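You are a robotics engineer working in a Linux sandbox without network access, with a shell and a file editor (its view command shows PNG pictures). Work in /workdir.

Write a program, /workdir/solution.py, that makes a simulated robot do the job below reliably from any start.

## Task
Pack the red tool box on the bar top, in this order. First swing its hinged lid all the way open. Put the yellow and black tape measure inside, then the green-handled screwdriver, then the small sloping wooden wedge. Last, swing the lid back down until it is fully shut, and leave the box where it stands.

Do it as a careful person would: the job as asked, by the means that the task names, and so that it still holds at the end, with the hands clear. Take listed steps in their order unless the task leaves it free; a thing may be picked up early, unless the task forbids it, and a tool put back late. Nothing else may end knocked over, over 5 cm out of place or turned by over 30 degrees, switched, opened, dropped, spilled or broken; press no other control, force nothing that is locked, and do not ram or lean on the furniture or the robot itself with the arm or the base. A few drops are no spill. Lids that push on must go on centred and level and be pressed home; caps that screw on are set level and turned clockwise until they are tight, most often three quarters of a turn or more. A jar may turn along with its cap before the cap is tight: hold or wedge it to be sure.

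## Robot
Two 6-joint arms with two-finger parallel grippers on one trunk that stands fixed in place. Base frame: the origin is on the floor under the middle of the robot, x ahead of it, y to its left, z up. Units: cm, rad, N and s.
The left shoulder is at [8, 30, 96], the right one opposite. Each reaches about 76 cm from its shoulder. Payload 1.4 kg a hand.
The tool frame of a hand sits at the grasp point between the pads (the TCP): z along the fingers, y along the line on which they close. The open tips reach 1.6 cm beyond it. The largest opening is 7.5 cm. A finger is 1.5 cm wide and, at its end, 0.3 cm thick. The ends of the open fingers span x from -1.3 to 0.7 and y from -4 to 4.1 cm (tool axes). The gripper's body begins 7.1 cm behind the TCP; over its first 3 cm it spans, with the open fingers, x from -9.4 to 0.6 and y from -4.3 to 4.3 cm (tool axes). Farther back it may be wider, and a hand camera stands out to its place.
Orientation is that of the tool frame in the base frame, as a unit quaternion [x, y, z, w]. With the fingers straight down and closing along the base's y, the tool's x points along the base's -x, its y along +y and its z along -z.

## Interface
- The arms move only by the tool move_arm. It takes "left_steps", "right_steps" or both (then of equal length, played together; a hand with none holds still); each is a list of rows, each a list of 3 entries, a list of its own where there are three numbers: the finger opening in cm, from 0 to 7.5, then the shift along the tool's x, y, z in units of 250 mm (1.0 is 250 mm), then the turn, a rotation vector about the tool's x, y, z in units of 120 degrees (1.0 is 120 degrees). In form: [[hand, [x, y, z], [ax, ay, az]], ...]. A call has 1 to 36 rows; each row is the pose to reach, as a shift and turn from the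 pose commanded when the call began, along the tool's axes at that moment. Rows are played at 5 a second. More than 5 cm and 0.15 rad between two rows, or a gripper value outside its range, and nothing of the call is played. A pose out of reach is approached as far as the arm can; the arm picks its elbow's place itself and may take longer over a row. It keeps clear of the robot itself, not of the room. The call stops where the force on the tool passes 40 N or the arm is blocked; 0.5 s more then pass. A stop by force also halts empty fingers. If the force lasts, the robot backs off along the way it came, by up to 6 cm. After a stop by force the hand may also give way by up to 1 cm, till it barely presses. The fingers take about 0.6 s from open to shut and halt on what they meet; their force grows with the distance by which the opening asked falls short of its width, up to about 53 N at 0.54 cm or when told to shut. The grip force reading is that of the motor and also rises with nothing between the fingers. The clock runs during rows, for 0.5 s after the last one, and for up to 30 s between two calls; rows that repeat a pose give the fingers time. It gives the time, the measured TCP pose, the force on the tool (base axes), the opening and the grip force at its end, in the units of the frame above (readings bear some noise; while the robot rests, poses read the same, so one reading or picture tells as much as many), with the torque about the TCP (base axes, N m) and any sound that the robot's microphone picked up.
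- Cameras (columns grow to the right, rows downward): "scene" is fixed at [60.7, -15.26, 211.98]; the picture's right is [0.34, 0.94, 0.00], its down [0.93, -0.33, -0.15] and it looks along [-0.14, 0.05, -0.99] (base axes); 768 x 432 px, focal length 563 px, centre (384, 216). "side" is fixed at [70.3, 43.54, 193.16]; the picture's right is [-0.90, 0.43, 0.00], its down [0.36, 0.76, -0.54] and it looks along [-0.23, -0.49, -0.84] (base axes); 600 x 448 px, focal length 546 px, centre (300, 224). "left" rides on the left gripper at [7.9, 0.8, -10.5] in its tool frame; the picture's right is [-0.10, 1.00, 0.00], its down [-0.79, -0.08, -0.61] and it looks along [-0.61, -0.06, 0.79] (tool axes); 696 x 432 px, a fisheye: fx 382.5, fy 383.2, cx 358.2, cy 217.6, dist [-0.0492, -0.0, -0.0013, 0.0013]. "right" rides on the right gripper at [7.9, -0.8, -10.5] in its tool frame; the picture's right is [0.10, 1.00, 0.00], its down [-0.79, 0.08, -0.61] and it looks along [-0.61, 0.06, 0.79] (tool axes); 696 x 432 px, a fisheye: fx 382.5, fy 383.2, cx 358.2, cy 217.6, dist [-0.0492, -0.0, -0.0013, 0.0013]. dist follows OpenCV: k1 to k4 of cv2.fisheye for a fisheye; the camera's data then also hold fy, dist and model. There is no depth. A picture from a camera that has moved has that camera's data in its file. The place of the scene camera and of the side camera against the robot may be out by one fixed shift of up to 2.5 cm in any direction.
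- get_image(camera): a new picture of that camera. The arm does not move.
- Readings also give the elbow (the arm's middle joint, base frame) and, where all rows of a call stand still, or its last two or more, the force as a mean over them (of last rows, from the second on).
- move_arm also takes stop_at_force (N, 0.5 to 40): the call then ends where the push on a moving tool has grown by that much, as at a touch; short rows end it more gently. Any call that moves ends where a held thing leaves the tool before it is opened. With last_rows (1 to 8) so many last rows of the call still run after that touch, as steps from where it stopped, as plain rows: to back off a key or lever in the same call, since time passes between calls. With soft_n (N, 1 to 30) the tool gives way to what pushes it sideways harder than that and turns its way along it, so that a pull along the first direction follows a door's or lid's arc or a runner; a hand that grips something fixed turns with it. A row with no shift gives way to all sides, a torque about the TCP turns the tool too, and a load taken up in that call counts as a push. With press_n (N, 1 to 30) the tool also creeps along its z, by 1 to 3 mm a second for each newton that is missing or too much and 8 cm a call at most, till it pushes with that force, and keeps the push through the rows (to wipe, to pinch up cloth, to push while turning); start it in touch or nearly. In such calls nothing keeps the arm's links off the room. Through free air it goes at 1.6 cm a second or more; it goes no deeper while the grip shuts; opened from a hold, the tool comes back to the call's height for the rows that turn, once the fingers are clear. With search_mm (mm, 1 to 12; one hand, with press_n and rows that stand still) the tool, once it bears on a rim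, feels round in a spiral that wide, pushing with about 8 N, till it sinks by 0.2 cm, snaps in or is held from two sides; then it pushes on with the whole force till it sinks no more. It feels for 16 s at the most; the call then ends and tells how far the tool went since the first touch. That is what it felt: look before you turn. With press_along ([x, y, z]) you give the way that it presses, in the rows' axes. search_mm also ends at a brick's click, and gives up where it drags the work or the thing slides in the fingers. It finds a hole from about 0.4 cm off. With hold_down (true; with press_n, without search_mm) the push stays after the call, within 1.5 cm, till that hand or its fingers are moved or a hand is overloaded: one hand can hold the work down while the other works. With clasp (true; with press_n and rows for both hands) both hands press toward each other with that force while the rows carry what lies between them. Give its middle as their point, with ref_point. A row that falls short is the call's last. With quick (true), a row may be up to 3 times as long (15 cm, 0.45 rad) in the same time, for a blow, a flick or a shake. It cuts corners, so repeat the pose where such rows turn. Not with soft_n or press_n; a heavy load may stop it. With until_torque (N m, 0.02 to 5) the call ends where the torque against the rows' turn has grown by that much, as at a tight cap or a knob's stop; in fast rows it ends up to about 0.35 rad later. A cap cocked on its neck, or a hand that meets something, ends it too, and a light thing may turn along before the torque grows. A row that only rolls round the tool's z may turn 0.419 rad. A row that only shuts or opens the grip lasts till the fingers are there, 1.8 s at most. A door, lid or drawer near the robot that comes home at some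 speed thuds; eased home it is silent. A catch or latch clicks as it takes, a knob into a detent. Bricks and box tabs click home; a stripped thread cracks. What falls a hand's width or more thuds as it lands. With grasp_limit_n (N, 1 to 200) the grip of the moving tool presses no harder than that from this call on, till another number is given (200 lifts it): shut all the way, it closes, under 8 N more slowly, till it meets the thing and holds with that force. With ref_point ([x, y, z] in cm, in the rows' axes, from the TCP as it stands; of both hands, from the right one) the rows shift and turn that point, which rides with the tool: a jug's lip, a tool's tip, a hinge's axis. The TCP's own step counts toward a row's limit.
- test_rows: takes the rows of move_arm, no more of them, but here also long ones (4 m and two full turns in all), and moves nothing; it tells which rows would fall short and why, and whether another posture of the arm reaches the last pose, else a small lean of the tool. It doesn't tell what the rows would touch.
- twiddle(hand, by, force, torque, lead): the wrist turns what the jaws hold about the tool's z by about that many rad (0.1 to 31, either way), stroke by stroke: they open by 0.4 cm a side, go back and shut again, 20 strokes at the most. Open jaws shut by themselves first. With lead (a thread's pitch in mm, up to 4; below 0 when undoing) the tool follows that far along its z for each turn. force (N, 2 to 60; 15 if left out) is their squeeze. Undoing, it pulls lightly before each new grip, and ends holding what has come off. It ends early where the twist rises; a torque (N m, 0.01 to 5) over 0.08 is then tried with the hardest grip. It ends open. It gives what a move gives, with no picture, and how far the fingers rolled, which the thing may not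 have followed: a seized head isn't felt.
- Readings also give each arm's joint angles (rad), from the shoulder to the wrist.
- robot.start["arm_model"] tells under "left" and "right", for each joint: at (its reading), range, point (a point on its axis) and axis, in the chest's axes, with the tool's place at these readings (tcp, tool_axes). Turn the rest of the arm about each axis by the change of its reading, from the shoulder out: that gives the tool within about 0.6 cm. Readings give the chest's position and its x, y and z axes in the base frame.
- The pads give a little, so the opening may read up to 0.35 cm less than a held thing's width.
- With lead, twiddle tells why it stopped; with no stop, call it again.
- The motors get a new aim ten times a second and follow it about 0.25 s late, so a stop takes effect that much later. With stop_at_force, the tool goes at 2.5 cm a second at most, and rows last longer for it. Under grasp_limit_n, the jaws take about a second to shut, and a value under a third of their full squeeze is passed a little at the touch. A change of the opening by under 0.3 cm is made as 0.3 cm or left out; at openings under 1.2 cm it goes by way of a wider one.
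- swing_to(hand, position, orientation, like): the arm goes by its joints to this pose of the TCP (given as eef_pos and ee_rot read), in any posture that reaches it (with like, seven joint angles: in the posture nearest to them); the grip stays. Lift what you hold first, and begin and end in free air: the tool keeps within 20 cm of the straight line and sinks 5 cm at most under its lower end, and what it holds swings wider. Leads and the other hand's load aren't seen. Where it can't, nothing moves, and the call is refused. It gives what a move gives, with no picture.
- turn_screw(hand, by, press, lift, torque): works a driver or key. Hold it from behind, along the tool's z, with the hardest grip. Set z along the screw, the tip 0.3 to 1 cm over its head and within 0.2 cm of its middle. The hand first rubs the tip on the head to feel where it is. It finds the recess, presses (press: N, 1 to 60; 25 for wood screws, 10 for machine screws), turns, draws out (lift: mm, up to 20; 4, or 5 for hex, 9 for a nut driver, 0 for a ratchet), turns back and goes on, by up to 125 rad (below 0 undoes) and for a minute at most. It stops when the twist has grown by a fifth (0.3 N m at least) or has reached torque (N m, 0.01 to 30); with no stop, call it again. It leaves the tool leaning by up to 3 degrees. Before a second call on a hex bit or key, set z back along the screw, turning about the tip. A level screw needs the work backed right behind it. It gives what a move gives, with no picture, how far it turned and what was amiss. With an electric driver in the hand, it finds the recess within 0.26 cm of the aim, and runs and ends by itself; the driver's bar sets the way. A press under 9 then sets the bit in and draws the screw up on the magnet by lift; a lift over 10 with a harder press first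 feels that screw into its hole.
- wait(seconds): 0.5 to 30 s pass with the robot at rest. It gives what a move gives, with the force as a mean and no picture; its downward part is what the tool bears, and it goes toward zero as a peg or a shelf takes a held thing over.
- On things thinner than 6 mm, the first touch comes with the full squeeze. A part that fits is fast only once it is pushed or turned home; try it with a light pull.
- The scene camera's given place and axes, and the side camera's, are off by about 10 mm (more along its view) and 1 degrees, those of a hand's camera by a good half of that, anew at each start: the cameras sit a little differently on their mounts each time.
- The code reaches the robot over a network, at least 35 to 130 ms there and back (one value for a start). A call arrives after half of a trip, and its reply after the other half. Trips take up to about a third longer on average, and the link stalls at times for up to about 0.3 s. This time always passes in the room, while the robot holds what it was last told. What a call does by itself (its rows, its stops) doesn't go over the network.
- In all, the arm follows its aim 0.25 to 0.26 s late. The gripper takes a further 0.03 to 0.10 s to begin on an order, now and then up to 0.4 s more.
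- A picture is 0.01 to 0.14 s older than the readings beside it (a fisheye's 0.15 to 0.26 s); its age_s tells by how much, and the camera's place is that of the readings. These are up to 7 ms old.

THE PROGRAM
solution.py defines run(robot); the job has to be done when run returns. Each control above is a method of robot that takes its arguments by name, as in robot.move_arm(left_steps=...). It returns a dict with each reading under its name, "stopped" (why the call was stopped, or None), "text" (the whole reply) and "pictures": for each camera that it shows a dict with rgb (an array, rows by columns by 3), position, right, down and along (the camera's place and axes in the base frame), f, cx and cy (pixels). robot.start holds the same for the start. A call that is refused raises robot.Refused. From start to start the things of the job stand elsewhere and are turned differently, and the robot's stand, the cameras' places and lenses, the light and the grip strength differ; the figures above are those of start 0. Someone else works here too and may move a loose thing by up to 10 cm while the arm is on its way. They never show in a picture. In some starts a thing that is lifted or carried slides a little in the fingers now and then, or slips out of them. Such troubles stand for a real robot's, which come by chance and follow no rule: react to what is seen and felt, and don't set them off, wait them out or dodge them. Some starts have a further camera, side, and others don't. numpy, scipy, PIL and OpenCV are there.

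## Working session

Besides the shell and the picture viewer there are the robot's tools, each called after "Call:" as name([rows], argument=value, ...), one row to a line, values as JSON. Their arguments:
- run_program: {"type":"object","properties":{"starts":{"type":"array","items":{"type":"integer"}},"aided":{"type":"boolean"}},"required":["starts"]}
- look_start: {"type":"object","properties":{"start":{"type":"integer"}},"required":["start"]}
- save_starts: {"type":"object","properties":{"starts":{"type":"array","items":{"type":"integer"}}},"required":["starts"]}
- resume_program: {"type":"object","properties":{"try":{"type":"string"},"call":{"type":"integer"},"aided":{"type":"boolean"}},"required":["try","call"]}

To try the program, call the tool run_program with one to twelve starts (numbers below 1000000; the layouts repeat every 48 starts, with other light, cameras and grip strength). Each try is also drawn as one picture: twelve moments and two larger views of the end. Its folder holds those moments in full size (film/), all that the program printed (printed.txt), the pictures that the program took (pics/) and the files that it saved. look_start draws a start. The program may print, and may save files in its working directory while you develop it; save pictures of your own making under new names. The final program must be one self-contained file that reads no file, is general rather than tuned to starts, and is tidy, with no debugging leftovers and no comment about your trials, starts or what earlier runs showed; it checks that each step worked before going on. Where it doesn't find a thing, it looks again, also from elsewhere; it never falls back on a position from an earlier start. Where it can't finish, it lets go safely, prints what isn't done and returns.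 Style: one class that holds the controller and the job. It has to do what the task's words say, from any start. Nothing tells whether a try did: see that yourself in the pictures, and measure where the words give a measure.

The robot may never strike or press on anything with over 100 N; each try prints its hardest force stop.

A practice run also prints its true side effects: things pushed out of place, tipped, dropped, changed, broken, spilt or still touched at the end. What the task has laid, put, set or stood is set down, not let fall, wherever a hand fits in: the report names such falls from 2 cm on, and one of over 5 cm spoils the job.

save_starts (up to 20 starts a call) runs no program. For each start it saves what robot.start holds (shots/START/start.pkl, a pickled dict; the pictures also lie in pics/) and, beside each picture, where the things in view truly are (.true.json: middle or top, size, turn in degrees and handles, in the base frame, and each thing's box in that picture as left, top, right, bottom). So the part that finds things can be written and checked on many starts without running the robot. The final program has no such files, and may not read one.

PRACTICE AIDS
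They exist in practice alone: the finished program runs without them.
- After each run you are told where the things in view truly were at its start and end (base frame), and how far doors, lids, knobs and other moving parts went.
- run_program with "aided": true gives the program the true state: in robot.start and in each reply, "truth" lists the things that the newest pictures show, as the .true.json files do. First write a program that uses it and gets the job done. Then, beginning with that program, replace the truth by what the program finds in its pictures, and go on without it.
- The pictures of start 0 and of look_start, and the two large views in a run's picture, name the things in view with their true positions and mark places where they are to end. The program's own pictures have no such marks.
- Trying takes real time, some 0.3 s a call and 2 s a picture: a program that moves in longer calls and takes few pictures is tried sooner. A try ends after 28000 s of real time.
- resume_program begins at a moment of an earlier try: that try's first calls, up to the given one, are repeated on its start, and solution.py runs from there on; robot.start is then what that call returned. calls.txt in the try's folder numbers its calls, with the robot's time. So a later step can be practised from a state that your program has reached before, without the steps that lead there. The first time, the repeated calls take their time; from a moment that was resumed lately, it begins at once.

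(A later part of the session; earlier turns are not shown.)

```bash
            return False
        change = untwist(inv(before) @ thing.pose)
        return norm(change[:3]) < 1.5 and norm(change[3:]) < 0.12

    def push(self, arm, thing, start, end):
        """Shifts and turns a thing on the top with the shut fingers."""
        start, end = inv(thing.pose) @ start, inv(thing.pose) @ end
        self.grip(arm, 0)
        if self.travel(arm, self.joints(arm, shift(0, 0, 5) @ thing.pose @ start)) and self.confirm(arm, thing):
            start, end = thing.pose @ start, thing.pose @ end
            self.slide(arm, shift(0, 0, 5) @ start)
            self.settle(arm, 0.3)
            if self.slide(arm, start) and self.slide(arm, end, 0.7):
                self.slide(arm, shift(1.5 * unit((start - end)[:3, 3])) @ end)
            self.slide(arm, shift(0, 0, 6) @ self.tool(arm, arm.goal))
        self.grip(arm, WIDE)

    def pick(self, arm, thing, grasps, index):
        """Takes a thing off the top, aiming by the hand's camera; tells whether the hand has it."""
        grasp, over = inv(thing.pose) @ grasps.tools[index], grasps.over[index]
        play = min((grasps.opening - grasps.width) / 6, 0.3)
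        self.grip(arm, grasps.opening)
        if not (self.travel(arm, self.joints(arm, thing.pose @ grasp @ shift(0, 0, -over - 2))) and self.confirm(arm, thing)):
            return False
        for _ in range(4):
            self.slide(arm, thing.pose @ grasp @ shift(0, 0, -over))
            self.settle(arm, [0.25, play, 0.25], 8)
            if not self.confirm(arm, thing):
                return False
            if abs((inv(self.tool(arm)) @ thing.pose @ grasp @ shift(0, 0, -over))[1, 3]) < 1.2 * play:
                break
        target = thing.pose @ grasp
        if self.slide(arm, target, 0.9) and norm((self.tool(arm) - target)[:3, 3]) < 1.0:
            self.settle(arm, [0.4, 1, 0.2], 2)
            self.grip(arm, 0)
            if abs(arm.width - grasps.width) < 0.9:
                arm.held, thing.in_hand = thing, grasps.holds[grasps.kind[index]]
                path = self.shaft(arm, target, 5, grasps.width)
                if path is not None and self.play(arm, path, 1.2, [0, 0, thing.weight], rest=2) and self.sight_held(arm):
                    return True
        self.release(arm, grasps.opening)
        self.slide(arm, target @ shift(0, 0, -over - 2))
        return False

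    def release(self, arm, opening):
        arm.force = np.zeros(3)
        if arm.held:
            arm.held.pose, arm.held = self.tool(arm) @ arm.held.in_hand, None
        self.grip(arm, opening, gently=True)

    def put(self, arm, opening, spot):
        """Sets what the hand holds down in the box, or at a spot on the top; tells whether it has left the hand."""
        thing = arm.held
        for _ in range(5):
            in_hand = thing.in_hand
            tools = self.landings(arm, thing, in_hand[None], opening, spot).tools
            shafts = (self.shaft(arm, tool, 5 if spot is not None else RIM + 2.5, opening) for tool in tools[:24:3])
            path = next((shaft for shaft in shafts if shaft is not None and self.travel(arm, shaft[-1], 3) or arm.width < 1), None)
            if not self.sight_held(arm):
                self.release(arm, WIDE)
                return True
            if path is not None and self.lower(arm, path, in_hand):
                self.release(arm, opening)
                self.play(arm, path, 1.3, rest=2)
                return True
        return False

    def lower(self, arm, path, in_hand):
        """Goes down a shaft until what the hand holds rests; comes back up if that has slid in the fingers."""
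        def slid():
            return norm(carry(arm.held.in_hand, arm.held.corners) - carry(in_hand, arm.held.corners), axis=1).max() > 1.2

        if slid():
            return False
        self.settle(arm, 0.4, 2)
        if self.play(arm, path[:1:-1], 1.3, rest=2) and self.sight_held(arm) and not slid():
            self.settle(arm, 0.3, 3)
            sink = lowest(self.tool(arm, path[0]) @ arm.held.in_hand, arm.held) - lowest(self.tool(arm, path[0]) @ in_hand, arm.held)
            self.slide(arm, shift(0, 0, -sink - 0.2) @ self.tool(arm, path[0]), 0.7, np.zeros(3))
            return True
        self.play(arm, path[np.argmin(norm(path - arm.q, axis=1)):], 1.3, rest=2)
        return False

    def pack(self, thing):
        for _ in range(14):
            self.locate(thing)
            if thing.packed:
                return
            move = self.plan(thing)
            self.park(self.left if move.arm is self.right else self.right)
            if move.grasps is None:
                self.push(move.arm, thing, move.start, move.end)
            elif self.pick(move.arm, thing, move.grasps, move.grasp):
                opening, origin = move.grasps.opening, level(thing.pose)
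                if not (self.put(move.arm, opening, move.spot) or self.put(move.arm, opening, origin)):
                    raise RuntimeError(f"no place was found for the {thing.name}")
        raise RuntimeError(f"the {thing.name} couldn't be brought into the box")

    # ------------------------------------------------------------ the job

    def clear(self):
        """Opens both hands, low over the top if they hold something, and draws them back."""
        for arm in self.arms:
            if arm.held:
                while lowest(self.tool(arm) @ arm.held.in_hand, arm.held) > TOP + 1 and self.room(arm, arm.q[None])[0] > 1:
                    if not self.slide(arm, shift(0, 0, -1) @ self.tool(arm, arm.goal)):
                        break
                self.release(arm, WIDE)
                self.slide(arm, shift(0, 0, 6) @ self.tool(arm, arm.goal))
            self.park(arm)

    def run(self):
        steps = [("open the lid", lambda: (self.survey(), self.open_lid()))]
        steps += [(f"put in the {thing.name}", lambda thing=thing: self.pack(thing)) for thing in self.things]
        steps.append(("shut the lid", self.shut_lid))
        try:
            while steps:
                steps[0][1]()
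                self.clear()
                steps.pop(0)
            print("Done: the box is packed and shut.")
        except (RuntimeError, self.robot.Refused) as trouble:
            self.clear()
            print(f"Not done, as {trouble}:", ", ".join(name for name, _ in steps))


def run(robot):
    Packer(robot).run()
E
python - <<'E'
s=open('/workdir/src/c_motion.py').read()
s=s.replace('''        arm.bias = np.zeros(6)
        return self.travel(arm, self.joints(arm, shift(29, -35 * arm.side, 111) @ aim(0, 27)))
''','''        goal = self.joints(arm, shift(29, -35 * arm.side, 111) @ aim(0, 27))
        if abs(goal - arm.goal).max() > 0.1:
            self.travel(arm, goal)
            arm.bias = np.zeros(6)
        if arm.opening < WIDE:
            self.grip(arm, WIDE)
''')
open('/workdir/src/c_motion.py','w').write(s)
E
cat > ../build.sh <<'E'
#!/bin/bash
cd /workdir/src; cat a_head.py a2_fit.py a3_colour.py b_model.py c_motion.py d_see.py e_survey.py f_lid.py g_plan.py h_job.py $@ > ../solution.py
E
chmod +x ../build.sh; ../build.sh; cd ..; python -m pyflakes solution.py; wc solution.py
cat > dev/off.py <<'E'
from env import *
exec(''.join(open('/workdir/src/%s.py'%f).read() for f in 'a2_fit a3_colour b_model c_motion d_see e_survey f_lid g_plan h_job'.split()))
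class Fake:
    def __init__(s,log):
        s.start={'pictures':{}}
        for e in log[:2]:
            h=e['cam'];s.start['pictures'][h]=e['p'];s.start[h+'_joint angles']=np.insert(e['q'][h],2,0);s.start[h+'_gripper_width']=7.5
def getview(P,e):
    for a in P.arms: a.q=e['q'][a.name];a.width=e['width'][a.name]
    return P.view(e['p'],{'left':P.left,'right':P.right}.get(e['cam']))
def draw(im,p,body,pose,col):
    k=im.shape[1]/p['rgb'].shape[1]
    for a,b in carry(pose,rim(body,pose)):
        cv2.polylines(im,[(((project(p,np.linspace(a,b,12))+.5)*k-.5)*16).astype('i4')],False,col,1,cv2.LINE_AA,4)
def packer(n,log):
    P=Packer(Fake(log));c=pickle.load(open('/workdir/dev/cal.pkl','rb'))[n];P.box=c['box']
    for a in P.arms: a.offsets,a.base,a.mount=c['arms'][a.name]
    return P
def tint(v):
    im=v.picture['rgb'].copy();m=v.masks
    for k,c in (('lid',(255,0,0)),('dark',(0,0,120)),('green',(0,255,0)),('wood',(255,0,255)),('yellow',(255,255,0))): im[getattr(m,k)]=c
    im[v.hidden]//=2
    return im
NAMES={'tape measure':('tape measure',(0,0,0)),'screwdriver':('cross head screwdriver',(-3.4,0,0)),'wedge':('pine wedge',(1.83,0,-.83))}
def truepose(T,thing):
    k,o=NAMES[thing.name];t=T[k];return shift(t['centre'])@turn(2,radians(t['yaw']))@shift(o)
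E
cat > dev/t10.py <<'E'
from off import *
L=logs();out={};part=int(sys.argv[1])
def err(b,tb): return np.r_[b[:2,3]-tb[:2],np.degrees(np.arctan2(b[1,0],b[0,0]))].round(1).tolist()
for n in list(L)[part::2]:
    t0=time.time();log=L[n];P=Packer(Fake(log));T=log[-1]['truth'];tb=T['tool box']['centre']
    V=[getview(P,e) for e in log if e['tag'] in('box','park')]
    ok=P.find_box([V[2],V[8]]);s=err(P.box,tb)
    P.left.views=[V[2]];P.right.views=[V[8]];P.calibrate();s2=err(P.box,tb)
    P.left.views=[V[0]]+V[2:5];P.right.views=[V[1]]+V[8:11];P.calibrate()
    P.left.views=[V[0]]+V[2:8];P.right.views=[V[1]]+V[8:14];c=P.calibrate();c=P.calibrate()
    print(n,ok,s,s2,err(P.box,tb),c,'%.0fs'%(time.time()-t0));out[n]=dict(box=P.box,arms={a.name:(a.offsets,a.base,a.mount) for a in P.arms})
    W=P.box@turn(2,radians(-30))@shift(-tb[0],-tb[1],-TOP)
    for th in P.things:
        s='';O=W@truepose(T,th);t0=time.time()
        for e in log:
            v=getview(P,e);th.pose=None;px=project(v.picture,carry(inv(v.camera),O[:3,3])).astype(int)
            vis=0<px[0]<v.hidden.shape[1] and 0<px[1]<v.hidden.shape[0] and not v.hidden[px[1],px[0]]
            if P.sight(v,th):
                d=untwist(inv(O)@th.pose);bad=norm(d[:3])>(1.2 if v.arm else 5) or norm(d[3:])>.12
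                s+=' %s%s%.1f/%.0f'%('!!' if bad else '',e['tag'][0]+e['cam'][0],norm(d[:3]),np.degrees(norm(d[3:])))
            elif vis and e['tag']!='box': s+=' -'+e['tag'][0]+e['cam'][0]
        print('   ',th.name[:5],s,'%.0fs'%(time.time()-t0))
pickle.dump(out,open('cal_%d.pkl'%part,'wb'))
E
cd dev; export OMP_NUM_THREADS=1; python t10.py 0 > a.txt & python t10.py 1; wait; cat a.txt
```

```text
 1379  9260 76936 solution.py
51 True [0.2, 0.8, 29.6] [0.4, 0.1, 30.4] [0.7, -0.3, 29.6] [7, 7] 9s
    tape   pl0.9/3 !!pr1.5/96 fs1.2/2 fs2.8/1 !!br0.5/72 il0.9/3 cl0.8/1 7s
    screw  -pl pr0.3/0 fs0.5/0 -fs br0.2/0 -il ir0.3/0 cr0.6/0 cr0.6/0 1s
    wedge  pl0.3/0 pr0.7/0 fs0.9/0 fs3.4/1 !!bl33.1/94 bl0.3/0 bl0.4/0 !!bl6.4/176 bl0.2/0 br0.9/3 il0.8/0 cl0.9/0 il0.5/0 cl0.4/0 11s
57 True [-0.5, -1.2, 30.5] [0.5, 0.3, 30.5] [0.4, 0.4, 30.4] [7, 7] 7s
    tape   pl0.6/1 fs1.8/1 fs2.1/1 !!bl0.4/106 !!br0.1/24 br0.4/2 br0.4/2 il0.7/1 cl0.7/1 !!cl0.6/98 6s
    screw  pr0.5/0 fs2.1/1 !!fs3.9/179 bl0.8/0 !!bl5.6/180 !!bl5.7/179 br0.3/0 br0.4/0 ir0.1/0 cr0.2/0 cr0.2/1 2s
    wedge  pl0.5/0 pr0.6/0 fs1.8/0 fs2.2/1 bl0.3/0 bl0.2/0 bl0.4/0 bl0.1/0 br0.4/0 !!br28.7/94 cl0.5/0 il0.4/1 cl0.5/1 12s
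63 True [0.8, -0.5, 30.2] [0.4, -1.5, 27.9] [-0.2, -1.1, 28.7] [7, 6] 7s
    tape   pl0.8/1 !!pr3.8/60 -fs !!fs2.1/26 bl0.6/0 !!bl1.0/130 br0.7/7 !!br0.8/22 !!br2.8/57 il0.6/0 cl0.5/0 7s
    screw  -pl pr0.3/1 fs3.2/3 fs0.9/4 bl0.7/1 -il ir0.2/2 cr0.7/1 !!cr5.2/179 1s
    wedge  pl0.5/0 pr0.7/0 fs1.3/3 fs1.3/2 bl0.2/0 bl0.3/0 bl0.3/0 bl0.6/1 bl0.1/0 !!br60.3/56 br0.7/1 il0.4/0 cl0.4/0 12s
75 True [0.9, 1.2, 30.8] [-1.0, 0.4, 30.3] [-1.4, -0.3, 29.5] [7, 7] 8s
    tape   pl0.3/2 -pr fs1.1/3 -fs bl0.3/1 !!bl1.0/95 !!br0.6/101 il0.5/2 -cl il0.9/1 -cl 8s
    screw  !!pl1.4/2 pr0.4/0 -fs fs0.6/1 !!bl8.0/176 ir0.7/0 cr0.8/0 cr0.6/2 1s
    wedge  pl0.3/0 pr0.8/0 -fs fs1.4/3 bl0.3/0 bl0.2/0 bl0.1/0 !!bl2.6/156 bl0.3/0 il0.3/0 cl0.4/0 9s
90 True [0.2, 0.1, 30.0] [0.5, -0.2, 28.9] [0.2, -0.3, 29.3] [7, 7] 8s
    tape   pl0.5/2 !!fs5.4/31 -fs bl0.7/3 !!br4.8/96 !!br1.3/115 !!br0.6/113 il1.0/1 cl0.8/1 6s
    screw  pl0.4/0 pr0.5/0 -fs !!fs6.3/179 bl0.5/1 br0.5/1 br1.0/1 ir0.5/0 cr0.5/0 cr0.6/2 1s
    wedge  pl0.2/0 !!fs6.4/1 fs3.5/1 bl0.2/0 bl0.1/0 bl0.2/0 !!cl34.9/157 il0.3/0 cl0.4/0 11s
95 True [0.9, -0.8, 29.0] [0.8, -1.2, 28.8] [0.0, -0.1, 30.1] [6, 7] 7s
    tape   !!pl1.4/12 fs1.6/1 !!fs1.4/58 bl0.4/5 !!bl0.5/97 bl0.5/1 il0.7/0 cl0.8/0 !!cl1.2/6 -ir 6s
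    screw  -pl pr0.8/1 -fs !!fs4.0/179 bl0.7/1 br0.3/0 -il -cl ir0.5/0 cr0.3/0 cr0.7/1 1s
    wedge  pl0.4/0 fs2.1/1 fs1.6/0 bl0.3/0 bl0.3/0 bl0.4/1 bl0.3/0 bl0.2/0 !!br43.1/127 !!br1.6/157 cl0.6/0 il0.4/0 cl0.3/0 -ir 11s
50 True [-0.5, -0.3, 30.8] [0.6, 0.4, 30.7] [0.7, 0.0, 29.6] [7, 7] 8s
    tape   !!pl0.5/90 -pr fs4.4/0 !!fs1.0/9 !!bl3.6/90 !!bl3.1/125 bl0.7/2 -il cl1.0/1 -cl 7s
    screw  pr0.3/1 fs4.3/1 fs1.4/1 bl0.2/2 br0.5/1 -il ir0.4/1 cr0.3/0 cr0.6/1 2s
    wedge  pl0.4/0 fs4.1/2 fs1.4/0 bl0.2/0 bl0.4/0 bl0.3/0 il0.4/0 cl0.4/0 7s
55 True [1.6, -0.0, 29.5] [0.3, -0.7, 28.2] [-0.1, -0.3, 29.3] [7, 7] 9s
    tape   pl0.6/0 -pr -fs fs1.8/1 !!bl0.2/83 !!br3.2/144 il0.7/0 cl0.8/0 6s
    screw  pr0.4/0 fs0.5/2 fs2.6/2 bl0.6/1 bl0.7/0 !!bl2.8/3 ir0.9/1 !!cr1.6/1 !!cr6.8/179 1s
    wedge  pl0.4/0 !!pr0.4/180 fs1.1/1 fs1.6/2 !!bl4.5/156 bl0.1/0 bl0.2/0 bl0.3/1 bl0.6/1 bl0.5/0 il0.5/0 cl0.5/0 11s
58 True [0.0, -1.0, 28.7] [0.4, -0.6, 30.1] [0.1, -0.2, 30.0] [7, 7] 7s
    tape   pl0.7/1 !!fs1.6/20 fs0.6/1 !!br0.6/73 !!br3.2/63 il0.7/0 cl0.7/0 cl0.6/0 6s
    screw  pl0.7/0 pr0.6/1 fs2.1/0 fs1.0/1 !!bl7.4/180 !!bl6.5/180 bl0.9/1 br0.3/1 ir0.2/1 cr0.2/0 cr0.3/1 1s
    wedge  pl0.3/0 fs1.7/1 fs0.1/2 !!bl52.6/171 !!bl3.8/179 bl0.1/1 !!bl6.2/156 bl0.6/1 il0.4/1 cl0.5/1 13s
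74 True [0.2, -1.2, 30.1] [-0.1, -0.9, 29.1] [-0.4, -0.6, 29.3] [7, 7] 8s
    tape   pl0.6/1 -fs !!fs0.8/94 !!br2.6/96 !!br0.6/167 il0.6/1 cl0.7/1 8s
    screw  -pl pr0.8/1 fs1.0/3 fs1.4/0 bl0.8/5 br0.7/5 br0.2/0 -il ir0.3/0 cr0.9/3 cr0.5/1 1s
    wedge  pl0.3/0 pr0.6/0 fs0.4/1 fs1.2/0 bl0.8/1 bl0.2/1 bl0.3/0 bl0.2/0 bl0.1/0 br1.1/0 il0.5/0 cl0.7/1 il0.4/0 cl0.4/0 12s
87 True [0.5, -1.2, 29.2] [0.8, 0.5, 29.7] [0.6, 0.9, 30.3] [7, 7] 6s
    tape   !!fs3.4/10 fs1.6/1 !!bl0.9/12 bl0.7/0 !!br0.5/172 il1.0/1 cl0.9/0 cl1.0/0 -ir -cr 6s
    screw  pl0.6/1 pr1.1/0 fs4.9/6 fs1.3/0 bl0.7/1 !!bl1.3/0 bl0.6/3 br0.7/0 br0.5/1 br0.6/0 ir0.7/1 cr0.8/1 cr0.8/1 1s
    wedge  pl0.2/0 fs2.4/4 fs1.5/0 bl0.4/1 bl0.2/0 bl0.4/0 !!bl4.1/180 !!br35.9/158 !!br22.9/90 cl0.6/1 il0.4/0 cl0.5/0 -ir -cr 12s
92 True [0.7, -1.4, 30.4] [-0.0, 0.4, 30.9] [-0.2, 0.7, 30.7] [7, 7] 7s
    tape   fs1.4/0 !!fs2.5/100 !!bl0.3/179 !!bl4.6/116 bl1.0/4 !!bl1.4/174 !!br0.6/80 il0.9/1 cl0.7/3 il0.5/4 cl0.6/3 7s
    screw  -pl pr0.5/1 fs2.4/0 fs2.0/1 !!bl4.5/179 br0.8/1 !!ir2.1/1 !!cr1.8/1 cr0.2/2 1s
    wedge  pl0.3/0 !!fs33.4/124 fs2.1/2 !!bl48.0/170 bl0.6/0 !!bl35.5/156 !!bl2.6/156 il0.6/0 cl0.6/0 13s
python3.13: No module named pyflakes
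```

```bash
cd /workdir; cat build.sh; wc -l src/*.py; cat src/a_head.py src/a2_fit.py src/a3_colour.py
```

```text
#!/bin/bash
cd /workdir/src; cat a_head.py a2_fit.py a3_colour.py b_model.py c_motion.py d_see.py e_survey.py f_lid.py g_plan.py h_job.py $@ > ../solution.py
   96 src/a2_fit.py
   14 src/a3_colour.py
  206 src/a_head.py
   88 src/b_model.py
  259 src/c_motion.py
  189 src/d_see.py
   98 src/e_survey.py
  136 src/f_lid.py
  159 src/g_plan.py
  134 src/h_job.py
   40 src/x_collect.py
 1419 total
"""Packs the tool box: opens the lid, puts in tape measure, screwdriver and wedge, shuts the lid.

Lengths are in cm.  Poses are 4 x 4 matrices in the base frame; most helpers also take stacks of them.
The box frame has its origin under the middle of the box, x along the hinge and y toward the lid's lip.
"""
from types import SimpleNamespace as Record

import cv2
import numpy as np
from numpy import radians
from numpy.linalg import inv, norm
from scipy.optimize import least_squares
from scipy.spatial import ConvexHull
from scipy.spatial.transform import Rotation

# ---------------------------------------------------------------- geometry


def turn(axis, angle):
    """Rotation about the x (0), y (1) or z (2) axis."""
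    angle = np.asarray(angle, float)
    pose = np.tile(np.eye(4), angle.shape + (1, 1))
    i, j = (axis + 1) % 3, (axis + 2) % 3
    pose[..., i, i] = pose[..., j, j] = np.cos(angle)
    pose[..., j, i] = np.sin(angle)
    pose[..., i, j] = -np.sin(angle)
    return pose


def shift(*offset):
    """Translation, given as one vector or as x, y and z."""
    offset = np.asarray(offset[0]) if len(offset) == 1 else np.stack(np.broadcast_arrays(*offset), -1)
    pose = np.tile(np.eye(4), offset.shape[:-1] + (1, 1))
    pose[..., :3, 3] = offset
    return pose


def twist(vector):
    """Pose from a shift and a rotation vector."""
    vector = np.asarray(vector, float)
    pose = shift(vector[..., :3])
    pose[..., :3, :3] = Rotation.from_rotvec(vector[..., 3:6]).as_matrix()
    return pose


def untwist(pose):
    return np.concatenate([pose[..., :3, 3], Rotation.from_matrix(pose[..., :3, :3]).as_rotvec()], -1)


def aim(heading, tilt, roll=0):
    """Tool orientation: fingers tilted from straight down toward a heading, then rolled (degrees)."""
    return turn(2, radians(heading)) @ turn(1, np.pi - radians(tilt)) @ turn(2, radians(roll))


def carry(pose, points):
    """Points given in a pose's frame, in the frame outside it."""
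    origin = pose[..., None, :3, 3] if pose.ndim > 2 else pose[:3, 3]
    return np.asarray(points, float) @ np.swapaxes(pose[..., :3, :3], -1, -2) + origin


def between(first, last, count):
    """Poses evenly along the straight way from one pose to another, without the first."""
    return first @ twist(np.linspace(0, 1, count + 1)[1:, None] * untwist(inv(first) @ last))


def unit(vector):
    return vector / (norm(vector, axis=-1, keepdims=True) + 1e-12)


def grid(*axes):
    """All combinations of the values on the axes, one to a row."""
    return np.stack([axis.ravel() for axis in np.meshgrid(*axes, indexing="ij")], -1).astype(float)


def bound(pose, balls):
    """The block (pose, half sizes) around balls given as rows of x, y, z, radius."""
    low, high = (balls[:, :3] - balls[:, 3:]).min(0), (balls[:, :3] + balls[:, 3:]).max(0)
    return pose @ shift((low + high) / 2), (high - low) / 2


def distance(points, pose, half):
    """Signed distance from points to a block."""
    over = abs(carry(inv(pose), points)) - half
    deepest = np.maximum(np.maximum(over[..., 0], over[..., 1]), over[..., 2])
    over = np.maximum(over, 0)
    return np.sqrt(np.einsum("...i,...i", over, over)) + np.minimum(deepest, 0)


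# ---------------------------------------------------------------- the arms

LOWEST = np.array([-2.583, -1.536, 0.035, -1.536, 0.035, -2.059])
HIGHEST = np.array([3.019, 2.059, 3.054, 1.536, 3.107, 2.059])
FREE_LOW = LOWEST + [0.05, 0.05, 0.47, 0.05, 0.2, 0.05]      # short of a stretched elbow or a folded wrist
FREE_HIGH = HIGHEST - [0.05, 0.05, 0.1, 0.05, 0.2, 0.05]
FRICTION = np.array([4, 10, 5, 6, 6, 5]) * 1e-3              # rad by which each joint trails its command
STIFFNESS = np.array([80, 80, 80, 10, 10, 10]) * 100         # N cm per rad
MOST_BIAS = np.array([0.03, 0.05, 0.05, 0.14, 0.14, 0.06])   # rad that a command may add against sag
WIDE = 7.5                                                   # the largest opening
TIP = 1.6                                                    # from the TCP to the fingertips


def chain(side, q):
    """Frames of upper arm, forearm, wrist and tool; side is 1 for the right arm and -1 for the left."""
    upper = shift(6, -30 * side, 96) @ turn(2, side * q[..., 0]) @ shift(2, 0, 0) @ turn(1, q[..., 1])
    fore = upper @ shift(0, 0, 26.4) @ turn(1, q[..., 2] - np.pi / 2)
    wrist = fore @ shift(24.5, 0, 6) @ turn(1, q[..., 3])
    flange = wrist @ shift(7.4, 0, 0) @ turn(2, side * (np.pi / 2 - q[..., 4])) @ turn(0, side * q[..., 5])
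    return upper, fore, wrist, flange @ (shift(16.63, 0, -4.4) @ turn(1, np.pi / 2))


def unchain(side, tool):
    """Joint angles that give a tool pose; nan where it is out of reach."""
    centre = tool[..., :3, 3] - 16.63 * tool[..., :3, 2] - 4.4 * tool[..., :3, 0] - [6, -30 * side, 96]
    yaw = np.arctan2(centre[..., 1], centre[..., 0])
    flange = turn(2, -yaw) @ tool @ turn(1, -np.pi / 2)
    swing = np.arcsin(np.clip(flange[..., 1, 0], -1, 1))
    pitch = np.arctan2(-flange[..., 2, 0], flange[..., 0, 0])
    rest = turn(2, -swing) @ turn(1, -pitch) @ flange
    out = np.hypot(centre[..., 0], centre[..., 1]) - 2 - 7.4 * np.cos(pitch)
    up = centre[..., 2] + 7.4 * np.sin(pitch)
    upper, fore = 26.4, np.hypot(24.5, 6)
    cosine = (out ** 2 + up ** 2 - upper ** 2 - fore ** 2) / (2 * upper * fore)
    bend = np.arccos(np.where(abs(cosine) < 1, cosine, np.nan))
    shoulder = np.arctan2(out, up) - np.arctan2(fore * np.sin(bend), upper + fore * np.cos(bend))
    elbow = bend + np.arctan2(6, 24.5)
    return np.stack([side * yaw, shoulder, elbow, pitch - shoulder - elbow + np.pi / 2,
                     np.pi / 2 - side * swing, side * np.arctan2(rest[..., 2, 1], rest[..., 1, 1])], -1)


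def arm_balls(opening):
    """The arm's bulk as (link, balls); the last two entries are the fingers and their ends."""
    def pair(*balls):
        return [[x, way * (opening / 2 + y), z, radius] for x, y, z, radius in balls for way in (1, -1)]

    parts = [(0, [[0, 0, z, 4] for z in (12, 19, 26.4)]),
             (1, [[x, 0, 6, 3.4] for x in (4, 9, 14, 19, 24.5)]),
             (2, [[3, 0, 3, 3.2], [7.4, 0, 6.3, 4]]),
             (3, [[-4.4, 0, z, 3.2] for z in (-11, -15, -19)]),
             (3, [[8.8, 0, -11.7, 2]] + [[x, 0, -12, 1] for x in (0.5, 3, 5.5)]),
             (3, [[x, y, -8.3, 1.5] for x in (-0.7, -4.4, -8.1) for y in (-3.3, 0, 3.3)]),
             (3, pair((-0.5, 0.6, -4, 1.1), (-0.6, 0.9, -6, 1.2), (-3.2, 0.7, -4.3, 1.2), (-5.8, 0.9, -5.8, 1.1),
                      (-8.4, 0.9, -6.6, 1))),
             (3, pair((0.35, 0.15, 1.25, 0.35), (-0.4, 0.15, 1.25, 0.35), (-0.2, 0.2, -0.3, 0.8), (-0.7, 0.4, -2, 1.1)))]
    return [(link, np.array(balls, float)) for link, balls in parts]


# ---------------------------------------------------------------- pictures


def camera_pose(picture):
    axes = np.array([picture["right"], picture["down"], picture["along"]], float).T
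    return twist(np.r_[picture["position"], Rotation.from_matrix(axes).as_rotvec()])


def fisheye(picture, angle):
    """Distance from the picture's middle, in focal lengths, of a ray at this angle from the axis."""
    return angle * (1 + sum(k * angle ** (2 * i + 2) for i, k in enumerate(picture["dist"])))


def rays(picture, pixels):
    """Directions, in the camera's frame, in which pixels look."""
    flat = (np.asarray(pixels) + 0.5 - [picture["cx"], picture["cy"]]) / [picture["f"], picture.get("fy", picture["f"])]
    radius = norm(flat, axis=-1, keepdims=True)
    angle = np.arctan(radius)
    if picture.get("model") == "fisheye":
        table = np.linspace(0, 1.6, 400)
        angle = np.interp(radius, fisheye(picture, table), table)
    return np.concatenate([unit(flat) * np.sin(angle), np.cos(angle)], -1)


def project(picture, points):
    """Pixels at which points in the camera's frame appear."""
    angle = np.minimum(np.arctan2(norm(points[..., :2], axis=-1, keepdims=True), points[..., 2:]), 1.5)
    radius = fisheye(picture, angle) if picture.get("model") == "fisheye" else np.tan(angle)
    return (unit(points[..., :2]) * radius * [picture["f"], picture.get("fy", picture["f"])]
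            + [picture["cx"] - 0.5, picture["cy"] - 0.5])


def solid(points):
    """The convex body around points: its corners, faces, and edges with the two faces that meet there."""
    hull = ConvexHull(points, qhull_options="QJ Pp")
    edges = np.array([(face, other, *np.delete(hull.simplices[face], k))
                      for face, others in enumerate(hull.neighbors) for k, other in enumerate(others) if face < other])
    return Record(corners=hull.points, faces=hull.equations, sides=edges[:, :2], edges=hull.points[edges[:, 2:]])


def rim(body, pose):
    """The edges of a body's silhouette, in its own frame, when it has this pose in a camera's frame."""
    facing = body.faces @ inv(pose)[:, 3] > 0
    return body.edges[facing[body.sides[:, 0]] != facing[body.sides[:, 1]]]


def paint(picture, body, pose):
    """The mask that a body with this pose in the camera's frame covers."""
    mask = np.zeros(picture["rgb"].shape[:2], "u1")
    middle = project(picture, carry(pose, body.corners.mean(0)))
    for first, last in carry(pose, rim(body, pose)):
        fan = np.vstack([project(picture, np.linspace(first, last, 2 + int(norm(last - first) / 2))), middle])
        cv2.fillPoly(mask, [(np.clip(fan, -4000, 4000) * 16).astype("i4")], 1, shift=4)
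    return mask > 0


def swell(mask, pixels):
    return cv2.dilate(mask.astype("u1"), cv2.getStructuringElement(cv2.MORPH_ELLIPSE, (2 * pixels + 1,) * 2)) > 0


def outline(picture, mask, hidden, most=200):
    """Rays along a mask's border, each set on the sharpest change of colour, and the outward normals there."""
    contours = cv2.findContours(mask.astype("u1"), cv2.RETR_LIST, cv2.CHAIN_APPROX_NONE)[0]
    pixels = np.vstack([np.zeros((0, 2), int)] + [contour[:, 0] for contour in contours if len(contour) > 12])
    pixels = pixels[~hidden[pixels[:, 1], pixels[:, 0]]]
    pixels = pixels[::1 + len(pixels) // most]
    if not len(pixels):
        return Record(rays=np.zeros((0, 3)), normals=np.zeros((0, 3)), focal=picture["f"])
    slopes = np.gradient(cv2.GaussianBlur(mask.astype("f4"), (0, 0), 1.6))
    out = -unit(np.stack([slope[pixels[:, 1], pixels[:, 0]] for slope in slopes[::-1]], -1))
    steps = np.arange(-2.5, 3.6, 0.5)
    probes = (pixels[:, None] + out[:, None] * steps[:, None]).astype("f4")
    profiles = cv2.remap(cv2.GaussianBlur(picture["rgb"].astype("f4"), (0, 0), 0.7), probes, None, cv2.INTER_LINEAR)
    change = norm(profiles[:, 2:] - profiles[:, :-2], axis=-1)
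    change = np.maximum(change - 0.6 * change.max(1, keepdims=True), 0) + 1e-9
    pixels = pixels + out * (change @ steps[1:-1] / change.sum(1))[:, None]
    directions = rays(picture, pixels)
    normals = unit(np.cross(rays(picture, pixels + out[:, ::-1] * [-1, 1]), directions))
    return Record(rays=directions, normals=normals, focal=picture["f"])


def misfit(body, pose, border):
    """By how many pixels a border's rays pass outside a body, the points they pass and the normals there."""
    ends = carry(pose, rim(body, pose))
    if not len(ends):
        return np.full(len(border.rays), 1e3), border.rays, border.normals
    planes = unit(np.cross(ends[:, 0], ends[:, 1]))
    planes *= -np.sign(planes @ carry(pose, body.corners.mean(0)))[:, None]
    gaps = np.where(border.normals @ planes.T > 0.6, border.rays @ planes.T, -1)
    planes, (first, last) = planes[gaps.argmax(1)], ends[gaps.argmax(1)].transpose(1, 0, 2)
    along = np.cross(border.rays, planes)
    share = (first * along).sum(1) / (((first - last) * along).sum(1) + 1e-12)
    points = first + np.clip(share, 0, 1)[:, None] * (last - first)
    beyond = np.maximum(abs((unit(points) * along).sum(1)) - 0.02, 0)
    return np.copysign(np.hypot(gaps.max(1), beyond), gaps.max(1)) * border.focal, points, planes


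def fit(place, spread, parts, coarse, rounds=14, start=None):
    """Parameters that lay bodies on borders, and how firmly the borders fix them.

    parts holds (body, border); place gives their poses in the camera's frame for a stack of parameters.
    spread is the parameters' likely size, and coarse the misfit in pixels that is likely at first."""
    values = np.zeros(len(spread)) if start is None else np.array(start)
    nudges = 1e-4 * np.vstack([np.zeros(len(spread)), np.eye(len(spread))])
    prior = np.diag(np.power(spread, -2.0))
    for scale in np.maximum(np.geomspace(coarse, 0.8, rounds), 1.5):
        firmness, pull = 0 * prior, prior @ values
        for (body, border), poses in zip(parts, place(values + nudges)):
            gaps, points, planes = misfit(body, poses[0], border)
            moves = (carry(poses[1:] @ inv(poses[0]), points) - points) / 1e-4
            slopes = -(moves * planes).sum(-1) / norm(points, axis=1) * border.focal
            weighed = slopes * (0.25 / scale ** 2 / (1 + (gaps / scale) ** 2) ** 2)
            firmness, pull = firmness + weighed @ slopes.T, pull + weighed @ gaps
        values = values - np.linalg.solve(firmness + prior, pull)
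    return values, firmness


def agreement(parts, poses, within=2.0):
    """The share of the borders' rays that graze one of their bodies."""
    hits = {}
    for (body, border), pose in zip(parts, poses):
        key = id(border.rays)
        hits[key] = hits.get(key, False) | (abs(misfit(body, pose, border)[0]) < within)
    return sum(hit.sum() for hit in hits.values()) / (sum(len(hit) for hit in hits.values()) + 5)


def blobs(mask, smallest):
    """The connected parts of a mask that have at least so many pixels, the largest first."""
    count, labels, stats, _ = cv2.connectedComponentsWithStats(mask.astype("u1"))
    order = sorted(range(1, count), key=lambda k: -stats[k, 4])
    return [labels == k for k in order[:8] if stats[k, 4] >= smallest]


def filled(mask):
    """A mask without its holes."""
    contours = cv2.findContours(mask.astype("u1"), cv2.RETR_EXTERNAL, cv2.CHAIN_APPROX_SIMPLE)[0]
    return cv2.drawContours(np.zeros(mask.shape, "u1"), contours, -1, 1, cv2.FILLED) > 0


def fingertips(grey, expected):
    """The pixels of the two fingertips' inner corners near where they are expected; nan where one isn't clear."""
    found = np.full((2, 2), np.nan)
    for k, (column, row) in enumerate(expected.astype(int)):
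        window = cv2.resize(grey[row - 45:row + 60, column - 45:column + 45], None, fx=4, fy=4)
        dark, light = np.percentile(window[-60:], 10), np.percentile(window[:240], 60)
        labels = cv2.connectedComponents((window < (dark + light) / 2).astype("u1"))[1]
        finger = labels == 1 + np.bincount(labels[-1], minlength=2)[1:].argmax()
        top = finger.any(1).argmax()
        widths = finger[top + 24:top + 80].sum(1)
        if light - dark > 60 and 4 < top < 330 and 15 < widths.min() and widths.max() < 130:
            rows = finger[top + 24:top + 64]
            inner = rows.argmax(1) if column == int(expected[:, 0].max()) else 360 - rows[:, ::-1].argmax(1)
            found[k] = column - 45.5 + inner.mean() / 4, row - 45.5 + top / 4
    return found


def colours(picture):
    """Masks of the colours that tell the things apart, judged against the picture's pale parts."""
    image = cv2.GaussianBlur(picture["rgb"].astype("f4"), (0, 0), 0.7)
    sample = image[::4, ::4].reshape(-1, 3)
    pale = np.median(np.vstack([sample[sample.min(1) > np.maximum(0.75 * sample.max(1), 130)], [[210] * 3] * 200]), 0)
    red, green, blue = (image / pale).transpose(2, 0, 1)
    total = red + green + 0.2
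    lid = red - green - 1.5 * np.maximum(green - blue, 0) - 0.5 * np.maximum(blue - green - 0.07, 0) > 0.12 * total
    return Record(lid=lid, dark=(np.maximum(red, green) < 0.42) & ~lid,
                  green=green - np.maximum(red, blue) > 0.09 * total,
                  yellow=(green - blue > 0.2 * total) & (abs(red - green) < 0.27 * (green - blue)),
                  wood=(red - blue > 0.105 * total) & (red - green > 0.22 * (green - blue)) & ~lid & (red > 0.25))
```

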